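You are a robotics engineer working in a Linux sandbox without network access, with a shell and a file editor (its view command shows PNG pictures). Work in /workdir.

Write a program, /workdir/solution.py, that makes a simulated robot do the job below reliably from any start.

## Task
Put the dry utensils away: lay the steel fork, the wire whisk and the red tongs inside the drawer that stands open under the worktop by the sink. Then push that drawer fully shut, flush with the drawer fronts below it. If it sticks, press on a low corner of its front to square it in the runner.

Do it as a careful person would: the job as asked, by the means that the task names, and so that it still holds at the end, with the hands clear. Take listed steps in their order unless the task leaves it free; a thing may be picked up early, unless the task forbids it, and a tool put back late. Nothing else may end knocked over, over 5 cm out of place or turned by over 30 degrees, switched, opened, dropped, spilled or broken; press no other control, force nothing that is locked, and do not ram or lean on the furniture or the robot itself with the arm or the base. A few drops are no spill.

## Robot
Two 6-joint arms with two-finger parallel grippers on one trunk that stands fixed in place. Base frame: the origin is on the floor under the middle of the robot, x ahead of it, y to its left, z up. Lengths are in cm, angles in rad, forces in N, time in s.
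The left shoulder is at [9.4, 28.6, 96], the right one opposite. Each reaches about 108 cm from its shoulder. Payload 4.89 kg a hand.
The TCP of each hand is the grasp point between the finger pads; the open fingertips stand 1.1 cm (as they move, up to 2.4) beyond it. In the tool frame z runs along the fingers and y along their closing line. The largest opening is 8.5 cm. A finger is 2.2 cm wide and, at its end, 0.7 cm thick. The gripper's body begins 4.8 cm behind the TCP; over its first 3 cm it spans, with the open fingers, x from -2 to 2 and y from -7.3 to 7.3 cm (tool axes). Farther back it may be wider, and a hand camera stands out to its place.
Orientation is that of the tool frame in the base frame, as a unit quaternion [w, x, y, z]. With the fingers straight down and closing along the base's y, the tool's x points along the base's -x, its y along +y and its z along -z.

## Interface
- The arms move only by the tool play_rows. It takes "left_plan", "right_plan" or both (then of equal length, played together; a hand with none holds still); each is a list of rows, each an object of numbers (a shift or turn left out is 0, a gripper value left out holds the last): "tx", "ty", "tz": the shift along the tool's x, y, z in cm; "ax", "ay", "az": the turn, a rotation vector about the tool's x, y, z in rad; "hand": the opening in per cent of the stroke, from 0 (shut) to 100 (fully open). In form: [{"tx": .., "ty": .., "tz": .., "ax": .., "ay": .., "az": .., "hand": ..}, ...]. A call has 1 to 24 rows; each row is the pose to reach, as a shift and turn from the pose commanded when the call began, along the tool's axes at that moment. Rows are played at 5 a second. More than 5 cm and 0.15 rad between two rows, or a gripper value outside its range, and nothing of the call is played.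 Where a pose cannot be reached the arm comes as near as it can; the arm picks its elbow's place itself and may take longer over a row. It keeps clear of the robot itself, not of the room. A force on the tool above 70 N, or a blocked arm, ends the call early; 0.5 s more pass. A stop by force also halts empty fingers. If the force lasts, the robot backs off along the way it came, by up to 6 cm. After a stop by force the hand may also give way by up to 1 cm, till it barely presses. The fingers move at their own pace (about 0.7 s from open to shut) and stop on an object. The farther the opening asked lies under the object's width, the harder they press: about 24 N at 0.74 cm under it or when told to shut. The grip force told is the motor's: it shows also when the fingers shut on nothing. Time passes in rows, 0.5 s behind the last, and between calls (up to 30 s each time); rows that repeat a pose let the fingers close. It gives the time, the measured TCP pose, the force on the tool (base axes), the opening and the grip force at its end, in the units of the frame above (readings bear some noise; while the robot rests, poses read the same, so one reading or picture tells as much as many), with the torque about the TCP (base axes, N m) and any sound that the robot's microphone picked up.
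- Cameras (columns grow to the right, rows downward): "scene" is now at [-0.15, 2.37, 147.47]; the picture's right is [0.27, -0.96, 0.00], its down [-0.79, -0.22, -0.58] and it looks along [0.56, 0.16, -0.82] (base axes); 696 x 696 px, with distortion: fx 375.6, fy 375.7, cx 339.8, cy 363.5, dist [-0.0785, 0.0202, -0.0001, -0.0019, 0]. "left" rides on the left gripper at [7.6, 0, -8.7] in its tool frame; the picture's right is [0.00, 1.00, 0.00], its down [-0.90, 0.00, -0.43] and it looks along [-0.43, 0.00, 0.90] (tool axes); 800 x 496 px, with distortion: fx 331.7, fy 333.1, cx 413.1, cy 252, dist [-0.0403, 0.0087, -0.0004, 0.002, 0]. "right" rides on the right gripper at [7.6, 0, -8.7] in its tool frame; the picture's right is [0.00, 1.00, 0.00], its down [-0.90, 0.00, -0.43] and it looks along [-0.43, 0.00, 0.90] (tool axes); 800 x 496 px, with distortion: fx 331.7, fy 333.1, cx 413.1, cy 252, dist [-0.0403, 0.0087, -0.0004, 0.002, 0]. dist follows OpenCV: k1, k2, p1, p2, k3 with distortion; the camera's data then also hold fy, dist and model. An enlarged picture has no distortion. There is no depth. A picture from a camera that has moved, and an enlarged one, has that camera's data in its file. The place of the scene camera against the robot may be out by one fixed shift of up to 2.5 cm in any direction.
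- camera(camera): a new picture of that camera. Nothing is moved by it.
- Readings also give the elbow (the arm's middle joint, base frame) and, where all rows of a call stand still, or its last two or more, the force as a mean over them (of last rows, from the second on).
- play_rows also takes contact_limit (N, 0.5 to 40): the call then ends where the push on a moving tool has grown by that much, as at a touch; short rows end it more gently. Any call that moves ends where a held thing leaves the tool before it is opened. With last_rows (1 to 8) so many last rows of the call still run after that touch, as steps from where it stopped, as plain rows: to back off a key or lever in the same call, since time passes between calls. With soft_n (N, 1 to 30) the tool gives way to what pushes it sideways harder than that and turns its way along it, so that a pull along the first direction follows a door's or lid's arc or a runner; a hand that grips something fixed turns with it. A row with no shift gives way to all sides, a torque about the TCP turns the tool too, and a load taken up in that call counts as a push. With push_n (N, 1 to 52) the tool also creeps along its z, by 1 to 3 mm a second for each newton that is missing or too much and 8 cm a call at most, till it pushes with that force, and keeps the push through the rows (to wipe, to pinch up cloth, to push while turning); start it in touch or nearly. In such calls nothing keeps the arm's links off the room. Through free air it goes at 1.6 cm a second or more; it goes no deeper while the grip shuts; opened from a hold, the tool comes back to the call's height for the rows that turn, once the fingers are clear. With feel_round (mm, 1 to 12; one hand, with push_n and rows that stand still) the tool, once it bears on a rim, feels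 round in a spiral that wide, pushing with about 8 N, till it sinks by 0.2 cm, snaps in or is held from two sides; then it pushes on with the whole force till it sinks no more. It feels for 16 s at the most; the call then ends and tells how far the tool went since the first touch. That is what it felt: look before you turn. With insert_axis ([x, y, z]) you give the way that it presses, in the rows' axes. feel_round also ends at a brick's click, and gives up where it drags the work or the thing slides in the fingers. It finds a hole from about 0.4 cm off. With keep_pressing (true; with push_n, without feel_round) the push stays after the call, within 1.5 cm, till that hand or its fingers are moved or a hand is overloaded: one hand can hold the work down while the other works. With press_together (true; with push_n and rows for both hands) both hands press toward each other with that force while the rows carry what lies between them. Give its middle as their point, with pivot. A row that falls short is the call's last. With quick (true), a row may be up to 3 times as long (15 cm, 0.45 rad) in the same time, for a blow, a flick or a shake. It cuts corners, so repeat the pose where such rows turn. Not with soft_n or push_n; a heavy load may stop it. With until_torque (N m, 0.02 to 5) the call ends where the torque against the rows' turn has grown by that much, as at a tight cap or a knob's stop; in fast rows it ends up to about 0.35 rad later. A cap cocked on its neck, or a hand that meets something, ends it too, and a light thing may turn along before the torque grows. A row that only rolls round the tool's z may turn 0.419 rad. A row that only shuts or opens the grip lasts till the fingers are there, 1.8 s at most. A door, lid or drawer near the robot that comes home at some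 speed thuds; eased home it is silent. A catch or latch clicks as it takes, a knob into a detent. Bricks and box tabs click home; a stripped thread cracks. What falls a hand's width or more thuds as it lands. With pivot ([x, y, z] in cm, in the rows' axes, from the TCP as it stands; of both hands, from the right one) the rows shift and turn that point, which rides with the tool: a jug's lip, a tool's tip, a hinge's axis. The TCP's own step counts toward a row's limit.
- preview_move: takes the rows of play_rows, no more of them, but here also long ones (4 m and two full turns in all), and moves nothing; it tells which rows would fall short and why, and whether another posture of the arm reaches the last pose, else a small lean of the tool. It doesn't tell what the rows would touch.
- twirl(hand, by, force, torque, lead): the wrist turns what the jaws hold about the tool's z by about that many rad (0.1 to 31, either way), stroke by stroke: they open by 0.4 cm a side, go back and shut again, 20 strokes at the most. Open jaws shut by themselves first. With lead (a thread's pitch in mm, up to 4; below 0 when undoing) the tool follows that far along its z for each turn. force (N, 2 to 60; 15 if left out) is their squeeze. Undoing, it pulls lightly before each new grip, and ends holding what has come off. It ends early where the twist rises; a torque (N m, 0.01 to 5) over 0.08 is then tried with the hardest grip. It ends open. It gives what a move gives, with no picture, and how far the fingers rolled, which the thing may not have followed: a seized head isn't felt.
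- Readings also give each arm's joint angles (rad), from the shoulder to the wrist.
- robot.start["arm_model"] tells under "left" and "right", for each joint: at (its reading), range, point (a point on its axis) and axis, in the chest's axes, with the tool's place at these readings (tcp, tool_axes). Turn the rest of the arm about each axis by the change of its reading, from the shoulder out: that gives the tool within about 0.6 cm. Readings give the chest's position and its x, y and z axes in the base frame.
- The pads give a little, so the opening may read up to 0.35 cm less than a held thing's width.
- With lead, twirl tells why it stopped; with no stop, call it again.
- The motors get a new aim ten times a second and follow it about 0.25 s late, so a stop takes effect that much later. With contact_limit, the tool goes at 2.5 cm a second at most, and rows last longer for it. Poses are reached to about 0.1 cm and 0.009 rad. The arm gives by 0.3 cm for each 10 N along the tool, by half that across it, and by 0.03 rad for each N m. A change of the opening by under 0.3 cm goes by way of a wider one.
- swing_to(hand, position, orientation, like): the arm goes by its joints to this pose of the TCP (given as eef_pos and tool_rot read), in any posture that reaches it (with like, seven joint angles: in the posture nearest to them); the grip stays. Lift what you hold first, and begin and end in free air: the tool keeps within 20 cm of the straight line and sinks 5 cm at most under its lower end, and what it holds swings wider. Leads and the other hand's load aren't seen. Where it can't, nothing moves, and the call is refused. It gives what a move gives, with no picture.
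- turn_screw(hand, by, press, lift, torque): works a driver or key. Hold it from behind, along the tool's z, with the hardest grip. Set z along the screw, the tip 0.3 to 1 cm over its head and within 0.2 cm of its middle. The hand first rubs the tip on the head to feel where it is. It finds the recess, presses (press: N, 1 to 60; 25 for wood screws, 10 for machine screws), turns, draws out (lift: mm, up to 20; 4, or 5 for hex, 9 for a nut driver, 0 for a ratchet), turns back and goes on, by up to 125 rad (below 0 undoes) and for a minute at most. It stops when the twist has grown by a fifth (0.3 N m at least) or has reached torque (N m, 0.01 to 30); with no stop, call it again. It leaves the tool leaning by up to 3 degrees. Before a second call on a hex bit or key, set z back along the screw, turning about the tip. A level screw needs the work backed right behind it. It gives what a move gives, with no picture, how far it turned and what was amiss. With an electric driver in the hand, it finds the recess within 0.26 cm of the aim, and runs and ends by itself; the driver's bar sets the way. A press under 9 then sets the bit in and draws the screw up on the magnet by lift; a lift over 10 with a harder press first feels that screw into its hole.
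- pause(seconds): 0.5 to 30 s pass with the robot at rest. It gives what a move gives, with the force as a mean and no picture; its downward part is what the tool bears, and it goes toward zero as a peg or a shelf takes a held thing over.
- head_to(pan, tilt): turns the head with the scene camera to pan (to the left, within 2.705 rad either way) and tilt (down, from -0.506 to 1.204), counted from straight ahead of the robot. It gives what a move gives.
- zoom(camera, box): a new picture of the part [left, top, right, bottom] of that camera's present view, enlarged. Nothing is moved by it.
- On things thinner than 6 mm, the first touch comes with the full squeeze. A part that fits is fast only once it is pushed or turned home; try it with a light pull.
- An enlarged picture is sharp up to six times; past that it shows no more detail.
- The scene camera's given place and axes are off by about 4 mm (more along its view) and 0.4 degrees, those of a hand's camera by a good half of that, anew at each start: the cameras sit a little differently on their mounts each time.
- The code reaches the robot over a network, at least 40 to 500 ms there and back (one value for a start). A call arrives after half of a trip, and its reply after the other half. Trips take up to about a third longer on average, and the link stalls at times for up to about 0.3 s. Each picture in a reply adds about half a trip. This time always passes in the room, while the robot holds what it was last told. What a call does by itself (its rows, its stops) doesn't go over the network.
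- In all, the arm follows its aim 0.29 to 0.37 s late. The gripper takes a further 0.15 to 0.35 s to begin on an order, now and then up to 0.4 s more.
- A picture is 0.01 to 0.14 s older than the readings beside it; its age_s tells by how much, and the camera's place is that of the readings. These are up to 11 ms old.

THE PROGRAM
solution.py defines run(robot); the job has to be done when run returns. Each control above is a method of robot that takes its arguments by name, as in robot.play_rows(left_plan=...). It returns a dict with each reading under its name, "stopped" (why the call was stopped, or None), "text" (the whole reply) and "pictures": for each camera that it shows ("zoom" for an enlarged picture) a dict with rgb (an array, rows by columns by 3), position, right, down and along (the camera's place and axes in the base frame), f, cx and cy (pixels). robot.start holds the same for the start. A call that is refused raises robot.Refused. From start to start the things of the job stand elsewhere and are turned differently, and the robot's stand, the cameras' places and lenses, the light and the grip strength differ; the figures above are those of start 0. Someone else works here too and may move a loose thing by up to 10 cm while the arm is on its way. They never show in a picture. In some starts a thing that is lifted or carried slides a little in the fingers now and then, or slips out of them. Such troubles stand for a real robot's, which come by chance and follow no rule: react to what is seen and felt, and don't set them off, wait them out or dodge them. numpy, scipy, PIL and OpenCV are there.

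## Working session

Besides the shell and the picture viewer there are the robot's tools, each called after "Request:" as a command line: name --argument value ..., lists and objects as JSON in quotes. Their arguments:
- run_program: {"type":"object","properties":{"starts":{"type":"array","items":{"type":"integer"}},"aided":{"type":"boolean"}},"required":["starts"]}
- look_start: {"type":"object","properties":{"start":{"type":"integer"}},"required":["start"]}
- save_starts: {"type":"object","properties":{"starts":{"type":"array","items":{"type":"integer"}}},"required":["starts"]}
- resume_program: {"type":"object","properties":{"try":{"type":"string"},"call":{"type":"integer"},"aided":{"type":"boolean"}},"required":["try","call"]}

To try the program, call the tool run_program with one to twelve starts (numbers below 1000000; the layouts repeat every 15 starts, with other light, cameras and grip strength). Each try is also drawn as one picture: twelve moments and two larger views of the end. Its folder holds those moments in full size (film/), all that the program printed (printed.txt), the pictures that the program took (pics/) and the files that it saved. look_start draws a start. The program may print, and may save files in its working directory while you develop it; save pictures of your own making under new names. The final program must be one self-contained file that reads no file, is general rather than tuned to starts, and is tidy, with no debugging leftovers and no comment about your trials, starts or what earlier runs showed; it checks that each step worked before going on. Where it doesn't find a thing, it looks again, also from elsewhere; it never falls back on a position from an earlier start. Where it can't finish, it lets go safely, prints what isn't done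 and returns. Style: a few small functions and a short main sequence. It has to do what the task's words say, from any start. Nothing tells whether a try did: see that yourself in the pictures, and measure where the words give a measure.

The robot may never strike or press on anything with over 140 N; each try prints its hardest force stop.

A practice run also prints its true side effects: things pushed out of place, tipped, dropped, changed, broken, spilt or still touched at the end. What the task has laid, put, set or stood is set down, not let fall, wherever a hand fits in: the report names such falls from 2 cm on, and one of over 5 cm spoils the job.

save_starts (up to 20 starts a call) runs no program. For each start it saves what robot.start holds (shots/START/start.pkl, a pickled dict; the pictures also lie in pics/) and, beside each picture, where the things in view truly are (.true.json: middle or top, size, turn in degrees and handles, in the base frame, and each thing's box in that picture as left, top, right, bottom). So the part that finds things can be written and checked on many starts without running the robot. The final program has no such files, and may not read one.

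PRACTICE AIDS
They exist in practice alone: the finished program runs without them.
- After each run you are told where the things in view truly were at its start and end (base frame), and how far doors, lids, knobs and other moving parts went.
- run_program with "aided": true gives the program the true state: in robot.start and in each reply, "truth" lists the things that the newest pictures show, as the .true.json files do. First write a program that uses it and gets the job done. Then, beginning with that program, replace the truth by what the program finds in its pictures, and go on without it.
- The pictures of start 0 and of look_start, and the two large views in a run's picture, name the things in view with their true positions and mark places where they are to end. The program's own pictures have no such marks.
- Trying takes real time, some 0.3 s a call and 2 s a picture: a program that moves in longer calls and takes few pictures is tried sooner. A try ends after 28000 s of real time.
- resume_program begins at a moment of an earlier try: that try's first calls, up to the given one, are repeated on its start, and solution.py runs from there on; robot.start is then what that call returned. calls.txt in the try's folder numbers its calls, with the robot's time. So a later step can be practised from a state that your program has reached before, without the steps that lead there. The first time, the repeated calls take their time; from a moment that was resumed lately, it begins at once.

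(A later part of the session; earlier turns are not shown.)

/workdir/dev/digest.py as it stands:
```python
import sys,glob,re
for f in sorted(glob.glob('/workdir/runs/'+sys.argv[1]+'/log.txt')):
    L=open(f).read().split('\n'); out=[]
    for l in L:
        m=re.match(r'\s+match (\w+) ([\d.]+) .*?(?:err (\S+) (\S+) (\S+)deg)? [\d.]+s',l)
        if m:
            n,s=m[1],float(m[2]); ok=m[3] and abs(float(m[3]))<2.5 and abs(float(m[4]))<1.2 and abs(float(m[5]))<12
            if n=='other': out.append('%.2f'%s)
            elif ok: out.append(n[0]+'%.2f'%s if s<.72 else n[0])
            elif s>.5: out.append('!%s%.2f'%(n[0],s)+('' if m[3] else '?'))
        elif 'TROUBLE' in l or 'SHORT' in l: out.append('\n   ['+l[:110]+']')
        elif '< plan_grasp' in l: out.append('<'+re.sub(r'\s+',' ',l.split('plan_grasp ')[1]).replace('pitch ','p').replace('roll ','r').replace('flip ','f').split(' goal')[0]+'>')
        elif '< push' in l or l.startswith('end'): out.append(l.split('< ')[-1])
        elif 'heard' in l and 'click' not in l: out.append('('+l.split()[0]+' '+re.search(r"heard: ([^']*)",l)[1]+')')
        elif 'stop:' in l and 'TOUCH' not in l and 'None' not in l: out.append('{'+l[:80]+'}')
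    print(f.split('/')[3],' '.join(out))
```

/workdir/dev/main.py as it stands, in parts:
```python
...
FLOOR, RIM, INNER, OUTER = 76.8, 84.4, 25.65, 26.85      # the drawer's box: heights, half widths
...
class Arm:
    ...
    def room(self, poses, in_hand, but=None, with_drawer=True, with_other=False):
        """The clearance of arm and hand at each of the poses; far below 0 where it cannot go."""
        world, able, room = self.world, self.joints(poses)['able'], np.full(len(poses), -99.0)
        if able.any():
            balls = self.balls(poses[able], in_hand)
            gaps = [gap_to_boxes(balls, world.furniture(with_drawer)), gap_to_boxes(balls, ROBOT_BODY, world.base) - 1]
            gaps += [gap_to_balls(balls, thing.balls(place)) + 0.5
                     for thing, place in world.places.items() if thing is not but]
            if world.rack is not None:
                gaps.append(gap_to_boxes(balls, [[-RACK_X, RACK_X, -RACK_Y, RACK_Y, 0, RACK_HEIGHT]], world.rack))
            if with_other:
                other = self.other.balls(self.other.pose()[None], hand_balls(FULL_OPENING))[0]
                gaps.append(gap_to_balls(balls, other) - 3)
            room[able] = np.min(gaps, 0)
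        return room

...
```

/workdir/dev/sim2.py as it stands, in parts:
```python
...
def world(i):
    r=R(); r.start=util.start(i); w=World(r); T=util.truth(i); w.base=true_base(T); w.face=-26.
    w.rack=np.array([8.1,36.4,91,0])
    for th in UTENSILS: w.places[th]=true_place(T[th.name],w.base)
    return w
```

Request:
run_program --starts '[32,35,38,39,40,41,42,43,46,52]' --aided true

```text
start 32: the program ran to its end; ended at 218 s after 92 calls; force stops 0; side effects: none; picture: runs/015_start32/film.png
truly, at the start (base frame, cm): fork middle [77.4, 28.1, 92.1], turned -42.0 degrees; top sink drawer inside top [80.4, -2.8, 76.8], turned -45.0 degrees; whisk middle [94.5, -9.0, 93.7], turned -67.0 degrees; tongs middle [67.0, 28.6, 92.5], turned 129.0 degrees; top sink drawer middle [75.7, -7.5, 78.7], slid to 30.0 (shut 0.0, open 47.5); tap lever middle [71.1, 82.5, 98.2], turned to 0.0 degrees (shut 0.0, open 40.0); sponge middle [79.2, 48.1, 92.6]
truly, at the end (base frame, cm): fork middle [82.4, 18.9, 77.8], turned 0.0 degrees; whisk middle [100.6, 5.2, 79.2], turned -47.0 degrees; tongs middle [93.0, 2.0, 78.2], turned 136.0 degrees; top sink drawer middle [97.0, 13.7, 78.7], slid to -0.0 (shut 0.0, open 47.5); second sink drawer middle [97.0, 13.7, 64.1], slid to -0.0 (shut 0.0, open 47.5)
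truly, parts that move: top sink drawer slides from 0 (shut) to 475 (open) mm: 300 at the start, 0 to 300 on the way, -0 at the end; tap lever turns from 0 (shut) to 40 (open) degrees: 0 at the start, 0 to 0 on the way, 0 at the end; tap spout turns from 0 (shut) to 60 (open) degrees: 0 at the start, 0 to 0 on the way, 0 at the end; second sink drawer slides from 0 (shut) to 475 (open) mm: 0 at the start, 0 to 0 on the way, -0 at the end; right sink cupboard door turns from 0 (shut) to 94 (open) degrees: 0 at the start, 0 to 0 on the way, 0 at the end; third sink drawer slides from 0 (shut) to 475 (open) mm: 0 at the start, 0 to 0 on the way, 0 at the end
The drawer is shut.

start 35: the program ran to its end; ended at 200 s after 94 calls; force stops 0; side effects: none; picture: runs/015_start35/film.png
truly, at the start (base frame, cm): fork middle [81.9, 1.3, 92.1], turned 85.0 degrees; top sink drawer inside top [59.9, -23.9, 76.8], turned -90.0 degrees; whisk middle [63.6, -30.4, 93.7], turned -101.0 degrees; tongs middle [69.0, 10.9, 92.7], turned 82.0 degrees; top sink drawer middle [53.2, -23.9, 78.7], slid to 30.0 (shut 0.0, open 47.5)
truly, at the end (base frame, cm): fork middle [77.5, -10.2, 77.8], turned 45.0 degrees; whisk middle [79.7, -32.2, 79.4], turned -89.0 degrees; tongs middle [72.8, -32.0, 78.2], turned 90.0 degrees; top sink drawer middle [83.2, -23.9, 78.7], slid to -0.0 (shut 0.0, open 47.5); right sink cupboard door middle [63.5, 27.7, 44.3], turned to 0.0 degrees (shut 0.0, open 94.0)
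truly, parts that move: top sink drawer slides from 0 (shut) to 475 (open) mm: 300 at the start, 0 to 300 on the way, -0 at the end; second sink drawer slides from 0 (shut) to 475 (open) mm: 0 at the start, 0 to 0 on the way, -0 at the end; right sink cupboard door turns from 0 (shut) to 94 (open) degrees: 0 at the start, 0 to 0 on the way, 0 at the end; third sink drawer slides from 0 (shut) to 475 (open) mm: 0 at the start, 0 to 0 on the way, 0 at the end
Trying another push, because no hand can push on that part of the drawer.
The drawer is shut.

start 38: the program ran to its end; ended at 205 s after 93 calls; force stops 0; side effects: none; picture: runs/015_start38/film.png
truly, at the start (base frame, cm): fork middle [82.0, 3.0, 92.1], turned -90.0 degrees; top sink drawer inside top [59.9, -23.9, 76.8], turned -90.0 degrees; whisk middle [73.1, -35.4, 93.7], turned -94.0 degrees; tongs middle [73.7, 4.4, 92.5], turned 94.0 degrees; top sink drawer middle [53.3, -23.9, 78.7], slid to 30.0 (shut 0.0, open 47.5)
truly, at the end (base frame, cm): fork middle [76.8, -9.9, 77.8], turned -134.0 degrees; whisk middle [80.7, -31.6, 79.2], turned -90.0 degrees; tongs middle [72.3, -32.8, 78.2], turned 90.0 degrees; top sink drawer middle [83.3, -23.9, 78.7], slid to -0.0 (shut 0.0, open 47.5); right sink cupboard door middle [63.5, 27.8, 44.3], turned to 0.0 degrees (shut 0.0, open 94.0)
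truly, parts that move: top sink drawer slides from 0 (shut) to 475 (open) mm: 300 at the start, 0 to 300 on the way, -0 at the end; second sink drawer slides from 0 (shut) to 475 (open) mm: 0 at the start, 0 to 0 on the way, -0 at the end; right sink cupboard door turns from 0 (shut) to 94 (open) degrees: 0 at the start, 0 to 0 on the way, 0 at the end
Trying another push, because no hand can push on that part of the drawer.
The drawer is shut.

start 39: the program ran to its end; ended at 181 s after 89 calls; force stops 0; side effects: none; picture: runs/015_start39/film.png
truly, at the start (base frame, cm): fork middle [71.1, 35.1, 92.1], turned 128.0 degrees; top sink drawer inside top [80.4, -2.8, 76.8], turned -45.0 degrees; whisk middle [87.1, -5.8, 93.7], turned -55.0 degrees; tongs middle [65.8, 23.8, 92.5], turned 159.0 degrees; top sink drawer middle [75.7, -7.5, 78.7], slid to 30.0 (shut 0.0, open 47.5); sponge middle [79.2, 48.1, 92.6]
truly, at the end (base frame, cm): fork middle [82.7, 18.6, 77.8], turned 90.0 degrees; whisk middle [101.4, 5.7, 79.2], turned -45.0 degrees; tongs middle [95.9, -0.7, 78.2], turned 135.0 degrees; top sink drawer middle [97.0, 13.7, 78.7], slid to -0.0 (shut 0.0, open 47.5); right sink cupboard door middle [46.5, 36.2, 44.3], turned to 0.0 degrees (shut 0.0, open 94.0)
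truly, parts that move: top sink drawer slides from 0 (shut) to 475 (open) mm: 300 at the start, -0 to 300 on the way, -0 at the end; second sink drawer slides from 0 (shut) to 475 (open) mm: 0 at the start, 0 to 0 on the way, -0 at the end; right sink cupboard door turns from 0 (shut) to 94 (open) degrees: 0 at the start, 0 to 0 on the way, 0 at the end; third sink drawer slides from 0 (shut) to 475 (open) mm: 0 at the start, 0 to 0 on the way, 0 at the end
Trying another push, because no hand can push on that part of the drawer.
The drawer is shut.

start 40: the program ran to its end; ended at 291 s after 138 calls; force stops 0; side effects: none; picture: runs/015_start40/film.png
truly, at the start (base frame, cm): fork middle [76.4, 29.8, 92.1], turned 135.0 degrees; top sink drawer inside top [80.4, -2.8, 76.8], turned -45.0 degrees; whisk middle [84.4, -3.5, 93.7], turned 139.0 degrees; tongs middle [75.9, 23.1, 92.5], turned -44.0 degrees; top sink drawer middle [75.7, -7.5, 78.7], slid to 30.0 (shut 0.0, open 47.5)
truly, at the end (base frame, cm): fork middle [82.9, 19.5, 77.8], turned 180.0 degrees; whisk middle [99.5, 5.2, 79.4], turned 135.0 degrees; tongs middle [97.6, 2.3, 78.2], turned -45.0 degrees; top sink drawer middle [96.9, 13.8, 78.7], slid to -0.0 (shut 0.0, open 47.5); second sink drawer middle [96.9, 13.8, 64.1], slid to -0.0 (shut 0.0, open 47.5)
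truly, parts that move: top sink drawer slides from 0 (shut) to 475 (open) mm: 300 at the start, 0 to 300 on the way, -0 at the end; second sink drawer slides from 0 (shut) to 475 (open) mm: 0 at the start, 0 to 0 on the way, -0 at the end; right sink cupboard door turns from 0 (shut) to 94 (open) degrees: 0 at the start, 0 to 0 on the way, 0 at the end; third sink drawer slides from 0 (shut) to 475 (open) mm: 0 at the start, 0 to 0 on the way, 0 at the end
Looking again, because a finger met something beside the fork.
Looking again, because a finger met something beside the fork.
Looking again, because a finger met something beside the fork.
The drawer is shut.

start 41: the program ran to its end; ended at 163 s after 86 calls; force stops 0; side effects: none; picture: runs/015_start41/film.png
truly, at the start (base frame, cm): fork middle [51.9, 48.1, 92.1], turned -56.0 degrees; top sink drawer inside top [59.2, 11.3, 76.8], turned -45.0 degrees; whisk middle [68.9, 12.7, 93.7], turned -66.0 degrees; tongs middle [46.4, 31.6, 92.3], turned -13.0 degrees; top sink drawer middle [54.5, 6.6, 78.7], slid to 30.0 (shut 0.0, open 47.5); sponge middle [58.0, 62.2, 92.6]; dish brush middle [74.2, 60.1, 93.0], turned 25.0 degrees; washing-up liquid middle [69.3, 76.4, 102.2], turned -45.0 degrees; dish rack middle [89.8, 30.4, 97.3], turned -45.0 degrees
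truly, at the end (base frame, cm): fork middle [40.0, 12.0, 77.8], turned -90.0 degrees; top sink drawer inside top [59.2, 11.3, 76.8], turned -45.0 degrees; whisk middle [57.2, -2.3, 79.4], turned -45.0 degrees; tongs middle [53.6, -8.3, 78.2], turned 135.0 degrees; top sink drawer middle [54.5, 6.6, 78.7], slid to 30.0 (shut 0.0, open 47.5)
truly, parts that move: top sink drawer slides from 0 (shut) to 475 (open) mm: 300 at the start, 300 to 300 on the way, 300 at the end; second sink drawer slides from 0 (shut) to 475 (open) mm: 0 at the start, 0 to 0 on the way, 0 at the end
Looking again, because the fork is not seen where it lay.
Trying another push, because no hand can push on that part of the drawer.
Trying another push, because no hand can push on that part of the drawer.
Trying another push, because no hand can push on that part of the drawer.
Trying another push, because no hand can push on that part of the drawer.
Trying another push, because no hand can push on that part of the drawer.
Trying another push, because no hand can push on that part of the drawer.
Trying another push, because no hand can push on that part of the drawer.
Not done: the drawer is not shut.

start 42: the program ran to its end; ended at 184 s after 89 calls; force stops 0; side effects: none; picture: runs/015_start42/film.png
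truly, at the start (base frame, cm): fork middle [76.5, 2.4, 92.1], turned 56.0 degrees; top sink drawer inside top [54.9, -28.9, 76.8], turned -90.0 degrees; whisk middle [65.2, -33.8, 93.7], turned -72.0 degrees; tongs middle [60.8, 5.8, 92.5], turned -92.0 degrees; top sink drawer middle [48.3, -28.9, 78.7], slid to 30.0 (shut 0.0, open 47.5)
truly, at the end (base frame, cm): fork middle [40.8, -15.2, 77.8], turned 45.0 degrees; top sink drawer inside top [54.9, -28.9, 76.8], turned -90.0 degrees; whisk middle [43.5, -36.8, 79.4], turned -90.0 degrees; tongs middle [38.8, -34.3, 78.2], turned -91.0 degrees; top sink drawer middle [48.3, -28.9, 78.7], slid to 29.99 (shut 0.0, open 47.5)
truly, parts that move: top sink drawer slides from 0 (shut) to 475 (open) mm: 300 at the start, 299.8 to 300 on the way, 299.9 at the end; second sink drawer slides from 0 (shut) to 475 (open) mm: 0 at the start, 0 to 0 on the way, 0 at the end
Looking again, because the tongs is not seen where it lay.
Trying another push, because no hand can push on that part of the drawer.
Trying another push, because no hand can push on that part of the drawer.
Trying another push, because no hand can push on that part of the drawer.
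Trying another push, because no hand can push on that part of the drawer.
Trying another push, because no hand can push on that part of the drawer.
Trying another push, because no hand can push on that part of the drawer.
Trying another push, because no hand can push on that part of the drawer.
Not done: the drawer is not shut.

start 43: the program ran to its end; ended at 243 s after 103 calls; force stops 0; side effects: none; picture: runs/015_start43/film.png
truly, at the start (base frame, cm): fork middle [85.0, 3.1, 92.1], turned 98.0 degrees; top sink drawer inside top [59.9, -23.9, 76.8], turned -90.0 degrees; whisk middle [72.2, -33.1, 93.7], turned 88.0 degrees; tongs middle [71.4, -0.5, 92.5], turned 101.0 degrees; top sink drawer middle [53.3, -23.9, 78.7], slid to 30.0 (shut 0.0, open 47.5)
truly, at the end (base frame, cm): fork middle [77.3, -14.3, 77.8], turned 89.0 degrees; whisk middle [80.8, -32.1, 79.4], turned -89.0 degrees; top sink drawer middle [83.3, -23.9, 78.7], slid to -0.0 (shut 0.0, open 47.5); right sink cupboard door middle [63.5, 27.8, 44.3], turned to 0.0 degrees (shut 0.0, open 94.0)
truly, parts that move: top sink drawer slides from 0 (shut) to 475 (open) mm: 300 at the start, 0 to 300 on the way, -0 at the end; second sink drawer slides from 0 (shut) to 475 (open) mm: 0 at the start, 0 to 0 on the way, -0 at the end; right sink cupboard door turns from 0 (shut) to 94 (open) degrees: 0 at the start, 0 to 0 on the way, 0 at the end
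The drawer is shut.

start 46: the program ran to its end; ended at 234 s after 98 calls; force stops 0; side effects: none; picture: runs/015_start46/film.png
truly, at the start (base frame, cm): fork middle [72.1, 32.1, 92.1], turned 130.0 degrees; top sink drawer inside top [80.4, -2.8, 76.8], turned -45.0 degrees; whisk middle [88.6, 0.8, 93.7], turned 138.0 degrees; tongs middle [59.0, 25.9, 92.5], turned 123.0 degrees; top sink drawer middle [75.7, -7.5, 78.7], slid to 30.0 (shut 0.0, open 47.5); tap spout middle [61.4, 81.2, 118.2], turned to 0.0 degrees (shut 0.0, open 60.0); tap lever middle [71.1, 82.5, 98.2], turned to 0.0 degrees (shut 0.0, open 40.0); sponge middle [79.2, 48.1, 92.6]
truly, at the end (base frame, cm): whisk middle [101.3, 7.1, 79.1], turned 135.0 degrees; tongs middle [98.0, 2.2, 78.2], turned -45.0 degrees; top sink drawer middle [96.9, 13.8, 78.7], slid to 0.0 (shut 0.0, open 47.5); right sink cupboard door middle [46.5, 36.2, 44.3], turned to 0.0 degrees (shut 0.0, open 94.0)
truly, parts that move: top sink drawer slides from 0 (shut) to 475 (open) mm: 300 at the start, 0 to 300 on the way, 0 at the end; tap spout turns from 0 (shut) to 60 (open) degrees: 0 at the start, 0 to 0 on the way, 0 at the end; tap lever turns from 0 (shut) to 40 (open) degrees: 0 at the start, 0 to 0 on the way, 0 at the end; second sink drawer slides from 0 (shut) to 475 (open) mm: 0 at the start, 0 to 0 on the way, -0 at the end; right sink cupboard door turns from 0 (shut) to 94 (open) degrees: 0 at the start, 0 to 0 on the way, 0 at the end; third sink drawer slides from 0 (shut) to 475 (open) mm: 0 at the start, 0 to 0 on the way, 0 at the end
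Trying another push, because no hand can push on that part of the drawer.
The drawer is shut.

start 52: the program ran to its end; ended at 175 s after 84 calls; force stops 0; side effects: none; picture: runs/015_start52/film.png
truly, at the start (base frame, cm): fork middle [67.2, -6.4, 92.1], turned 8.0 degrees; top sink drawer inside top [49.9, -23.9, 76.8], turned -90.0 degrees; whisk middle [55.5, -32.1, 93.7], turned -102.0 degrees; tongs middle [58.5, 12.2, 92.7], turned -93.0 degrees; top sink drawer middle [43.3, -23.9, 78.7], slid to 30.0 (shut 0.0, open 47.5)
truly, at the end (base frame, cm): fork middle [37.0, -9.8, 77.8], turned 45.0 degrees; top sink drawer inside top [49.9, -23.9, 76.8], turned -90.0 degrees; whisk middle [40.8, -31.8, 79.2], turned -90.0 degrees; tongs middle [32.6, -30.5, 78.2], turned 90.0 degrees; top sink drawer middle [43.3, -23.9, 78.7], slid to 29.95 (shut 0.0, open 47.5)
truly, parts that move: top sink drawer slides from 0 (shut) to 475 (open) mm: 300 at the start, 299.5 to 300 on the way, 299.5 at the end; second sink drawer slides from 0 (shut) to 475 (open) mm: 0 at the start, 0 to 0 on the way, 0 at the end
Trying another push, because no hand can push on that part of the drawer.
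Trying another push, because no hand can push on that part of the drawer.
Trying another push, because no hand can push on that part of the drawer.
Trying another push, because no hand can push on that part of the drawer.
Trying another push, because no hand can push on that part of the drawer.
Trying another push, because no hand can push on that part of the drawer.
Trying another push, because no hand can push on that part of the drawer.
Not done: the drawer is not shut.
```

```bash
cd /workdir/dev; python digest.py '015*' | grep -v "TROUBLE no hand can push" | cut -c1-420; sed -n '/> push/,$p' ../runs/015_start42/log.txt | cut -c1-170 | head -12; sed -n '/> push/,$p' ../runs/015_start35/log.txt | cut -c1-170 | head -12
```

```text
015_start32 0.79 0.89 0.97 w t f <left at -1.3 f0 p0 r0> f f f f <right at -4.0 f3 p0 r18> w w w w <left at -1.0 f3 p12 r0> t t t t {84 t=201   stop:  ['heard: click'] [array([-23. ,  -0. ,  84.2,   1.1,  -0. ,   } push -0.00 end 92 217.5
015_start35 0.75 0.90 0.94 w t f0.64 f0.65 <right at -1.3 f3 p-12 r0> f f f f <right at -4.0 f0 p0 r0> w0.66 w w w <left at -1.0 f0 p0 r0> t t0.69 t t 
015_start38 0.87 0.97 0.97 w t f0.61 f <left at -1.3 f3 p-12 r0> f f f f <right at -4.0 f3 p0 r18> w w w w <left at 1.0 f3 p12 r0> t t t t 
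015_start39 0.78 0.94 0.94 w t f <left at -1.3 f0 p0 r0> f f f f <left at -4.0 f3 p-12 r0> w w w w <left at -1.0 f3 p25 r0> t t t t 
015_start40 0.80 0.91 0.94 !t0.62 w t f <left at -1.3 f3 p0 r0> f f 
   [20 < take TROUBLE a finger met something beside the fork] f0.64 f <left at -1.3 f3 p12 r0> f f 
   [33 < take TROUBLE a finger met something beside the fork] f0.60 f <left at 0.7 f0 p12 r0> f f 
   [46 < take TROUBLE a finger met something beside the fork] !f0.52 f0.55 !f0.57 f <left at -1.3 f3 p12 r0> f f f f <right at -4.0 f3 p0 r-12> w w w w <left at 1.0 f0 p-25 r0> t t t t {130 t=278   stop:  ['heard: click'] [array([-22.9,   0.2,  81.7,   0.8,  -0. ,  } push -0.00 end 138 290.6
015_start41 0.91 0.96 0.97 w t f <left at -1.3 f3 p0 r0> f f0.45 f <left at -1.3 f3 p0 r0> f f f f <left at -4.0 f3 p0 r0> w w w w <left at 1.0 f3 p0 r0> t t t t 
015_start42 0.73 0.78 0.95 w t f <left at -1.3 f0 p0 r0> f f f f <right at -4.0 f0 p0 r0> w0.71 w w w <right at -1.0 f0 p0 r0> t t0.34 t <left at -1.0 f3 p0 r0> t t t t 
015_start43 0.71 0.97 0.94 w t f f <left at -1.3 f0 p25 r0> f f <left at -1.3 f0 p38 r0> f f f f <right at -4.0 f0 p0 r-12> w w w w <right at -1.0 f3 p0 r0> t t t t {95 t=227   stop:  ['heard: click'] [array([-23.9,   0. ,  81.1,   0.9,  -0.5,   } push -0.01 end 103 242.4
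015_start46 0.82 0.92 0.94 w t0.68 f t0.41 <left at -1.3 f0 p0 r0> f f f f <right at -4.0 f3 p0 r-25> w w w w <left at -1.0 f0 p-12 r0> t t t t 
015_start52 0.85 0.94 0.97 w f0.53 t f <left at -1.3 f0 p0 r0> f f0.67 <left at -1.3 f0 p0 r0> f f f f <right at -4.0 f3 p0 r0> w w w w <right at -1.0 f3 p12 r0> t t t t 
89 > push
89 > get_ready_to_push
89 < get_ready_to_push TROUBLE no hand can push on that part of the drawer
89 < push TROUBLE no hand can push on that part of the drawer
89 > push
89 > get_ready_to_push
89 < get_ready_to_push TROUBLE no hand can push on that part of the drawer
89 < push TROUBLE no hand can push on that part of the drawer
89 > push
89 > get_ready_to_push
89 < get_ready_to_push TROUBLE no hand can push on that part of the drawer
89 < push TROUBLE no hand can push on that part of the drawer
77 > push
77 > get_ready_to_push
77 < get_ready_to_push TROUBLE no hand can push on that part of the drawer
77 < push TROUBLE no hand can push on that part of the drawer
77 > push
77 > get_ready_to_push
83 < get_ready_to_push right [-25.3 -30.2  77.1   0.5  -0.6   2.2]
86 t=186   stop:  ['heard: click'] [array([-25.7,   0.2,  76.7,   0.7,  -0.8,   2.2])]
87 t=189   stop: row 13 (right hand): TOUCH [] [array([-25.7,   1.3,  76.7,   0.6,  -0.8,   2.2])]
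87 > touch
89 t=192   stop: row 10 (right hand): TOUCH [] [array([-25.6,   1.3,  76.7,   0.7,  -0.8,   2.2])]
90 < touch 3.64
```

```bash
cd /workdir/dev; python - <<'E'
s=open('main.py').read()
s=s.replace("for thing, place in world.places.items() if thing is not but]","for thing, place in world.places.items() if thing is not but and (with_drawer or place[2] > RIM)]")
open('main.py','w').write(s)
E
sed -n '/> survey/,/plan_grasp whisk/p' ../runs/015_start40/log.txt | cut -c1-150 | grep -v "> \|clear_hands" | head -60
```

```text
10 t=13 zoom right eye [  0.3 -12.6 120.6]
    match tongs 0.62 [-19.   14.2  91. ] -2 true [-21.5  14.4  92.5] err 2.5 -0.2 -3deg 0.2s
    match whisk 0.87 [ 4.1  3.6 91. ] -174 true [ 3.3  3.1 93.7] err -0.8 -0.4 2deg 0.7s
    match fork 0.33 [-18.8  19.5  91. ] -13 true [-25.9  21.   92.1] err -7.1 1.5 167deg 0.4s
13 t=20 zoom left eye [-39.    8.4 148.2]
    match tongs 0.96 [-22.   14.7  91. ] 0 true [-21.5  14.4  92.5] err -0.5 0.3 -1deg 0.4s
    match fork 0.82 [-25.9  21.2  91. ] 179 true [-25.9  21.   92.1] err -0.1 -0.2 -1deg 0.5s
13 < survey 
13 < plan_grasp left at -1.3 flip 3 pitch 0 roll 0 goal [-14.  -12.   76.8 135. ]
15 t=27 camera left eye [-32.1  21.4 115.2]
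    match fork 0.88 [-25.6  21.1  91. ] 179 true [-25.9  21.   92.1] err -0.3 -0.2 -1deg 0.2s
18 t=30 camera left eye [-31.8  21.3 107.3]
    match fork 0.92 [-25.6  21.1  91. ] 180 true [-25.4  20.9  92.1] err 0.2 -0.2 -0deg 0.2s
20 t=34   stop: row 8 (left hand): TOUCH [] [array([-24.4,  21.1,  94.2,  -0. ,   0. ,  -0. ])]
20 < take TROUBLE a finger met something beside the fork
24 t=41 zoom left eye [ -8.2  -1.2 130.8]
    match fork 0.64 [-19.  20.  91.] 177 true [-20.1  19.6  92.1] err -1.1 -0.4 -4deg 0.4s
26 t=44 zoom left eye [-39.1   8.4 148.2]
    match fork 0.90 [-20.4  19.7  91. ] -179 true [-20.1  19.6  92.1] err 0.3 -0.1 -0deg 0.5s
26 < survey 
26 < plan_grasp left at -1.3 flip 3 pitch 12 roll 0 goal [-14.  -12.   76.8 225. ]
28 t=52 camera left eye [-31.4  19.5 113.5]
    match fork 0.96 [-19.6  19.7  91. ] -180 true [-20.1  19.6  92.1] err -0.5 -0.1 -1deg 0.3s
31 t=56 camera left eye [-29.   19.7 105.5]
    match fork 0.95 [-19.8  19.7  91. ] -179 true [-20.1  19.6  92.1] err -0.3 -0.1 -0deg 0.2s
33 t=59   stop: row 7 (left hand): TOUCH [] [array([-19.2,  19.6,  95.2,   0. ,  -0.2,   0. ])]
33 < take TROUBLE a finger met something beside the fork
37 t=65 zoom left eye [ -7.8  -0.8 130.8]
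    match fork 0.60 [-19.   19.9  91. ] 178 true [-20.1  19.6  92.1] err -1.1 -0.3 -3deg 0.4s
39 t=69 zoom left eye [-39.4   8.3 148.1]
    match fork 0.91 [-20.4  19.7  91. ] -179 true [-20.1  19.6  92.1] err 0.3 -0.1 -0deg 0.5s
39 < survey 
39 < plan_grasp left at 0.7 flip 0 pitch 12 roll 0 goal [-14.  -12.   76.8 135. ]
41 t=77 camera left eye [-18.5  19.8 116.7]
    match fork 0.90 [-20.1  19.6  91. ] 180 true [-20.1  19.6  92.1] err 0.1 0.0 -1deg 0.3s
44 t=81 camera left eye [-16.8  19.4 108.6]
    match fork 0.89 [-20.2  19.4  91. ] -180 true [-20.1  19.6  92.1] err 0.2 0.2 -1deg 0.3s
46 t=85   stop: row 8 (left hand): TOUCH [] [array([-21.5,  19.5,  94.8,  -0. ,  -0.2,   3.1])]
46 < take TROUBLE a finger met something beside the fork
50 t=95 zoom right eye [ 12.5 -12.1 121.1]
    match fork 0.25 [-8.7  6.5 91. ] 174 true [-20.1  19.6  92.1] err -11.2 13.3 -7deg 0.4s
52 t=98 zoom right eye [-27.8 -20.6 112.7]
    match fork 0.52 [-50.   37.2  91. ] 97 true [-20.1  19.6  92.1] err 29.6 -18.1 -84deg 0.5s
54 t=102 zoom right eye [  0.5 -14.2 128.9]
    match fork 0.55 [-21.5  19.5  91. ] -180 true [-20.1  19.6  92.1] err 1.4 0.1 -1deg 0.5s
56 t=104 zoom right eye [  2.3 -24.9 118. ]
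    match fork 0.57 [-23.6  -3.3  76.8] 83 true [-20.1  19.6  92.1] err 3.9 22.9 -98deg 0.4s
58 t=106 zoom right eye [  0.  -12.4 120.7]
    match fork 0.27 [-1.6  5.8 91. ] -180 true [-20.1  19.6  92.1] err -18.2 14.1 -1deg 0.5s
62 t=115 zoom left eye [-39.2   8.2 148.3]
    match fork 0.92 [-20.4  19.8  91. ] -180 true [-20.1  19.6  92.1] err 0.3 -0.2 -1deg 0.5s
62 < survey 
62 < plan_grasp left at -1.3 flip 3 pitch 12 roll 0 goal [-14.  -12.   76.8 225. ]
64 t=123 camera left eye [-31.4  19.8 113. ]
    match fork 0.97 [-19.7  19.7  91. ] -179 true [-20.1  19.6  92.1] err -0.3 -0.1 -0deg 0.3s
67 t=126 camera left eye [-29.   19.4 105.5]
    match fork 0.92 [-19.9  19.7  91. ] -180 true [-20.1  19.6  92.1] err -0.1 -0.1 -1deg 0.2s
69 t=131   stop: row 11 (left hand): TOUCH [] [array([-19. ,  19.9,  93.5,   0. ,  -0.2,   0. ])]
71 t=132 camera left eye [-28.2  19.8 100.7]
    match fork 0.90 [-19.9  19.7  91. ] -179 true [-20.1  19.6  92.1] err -0.2 -0.1 -0deg 0.2s
```

```bash
cd /workdir; ls; ls dev; wc -l dev/main.py; cat solution.py
```

```text
dev
pics
runs
shots
solution.py
start0
tab.py
L.pkl
R.pkl
R2.pkl
__pycache__
core.py
data.py
digest.py
ev.py
ev2.py
idx.pkl
kit.py
kit2.py
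kit3.py
kit4.py
learn.py
lib.py
look.py
main.py
main_v0.py
marks.py
room.py
shape.py
show.py
show2.py
sight.py
sim.py
sim2.py
skills.py
sol_wrap.py
sweep.py
t1.py
t10.py
t11.py
t12.py
t13.py
t14.py
t2.py
t3.py
t4.py
t5.py
t6.py
t7.py
t8.py
t9.py
tri.py
util.py
vision.py
wrap.py
1007 dev/main.py
import sys; sys.path.insert(0,'/workdir/dev')
from wrap import run
```

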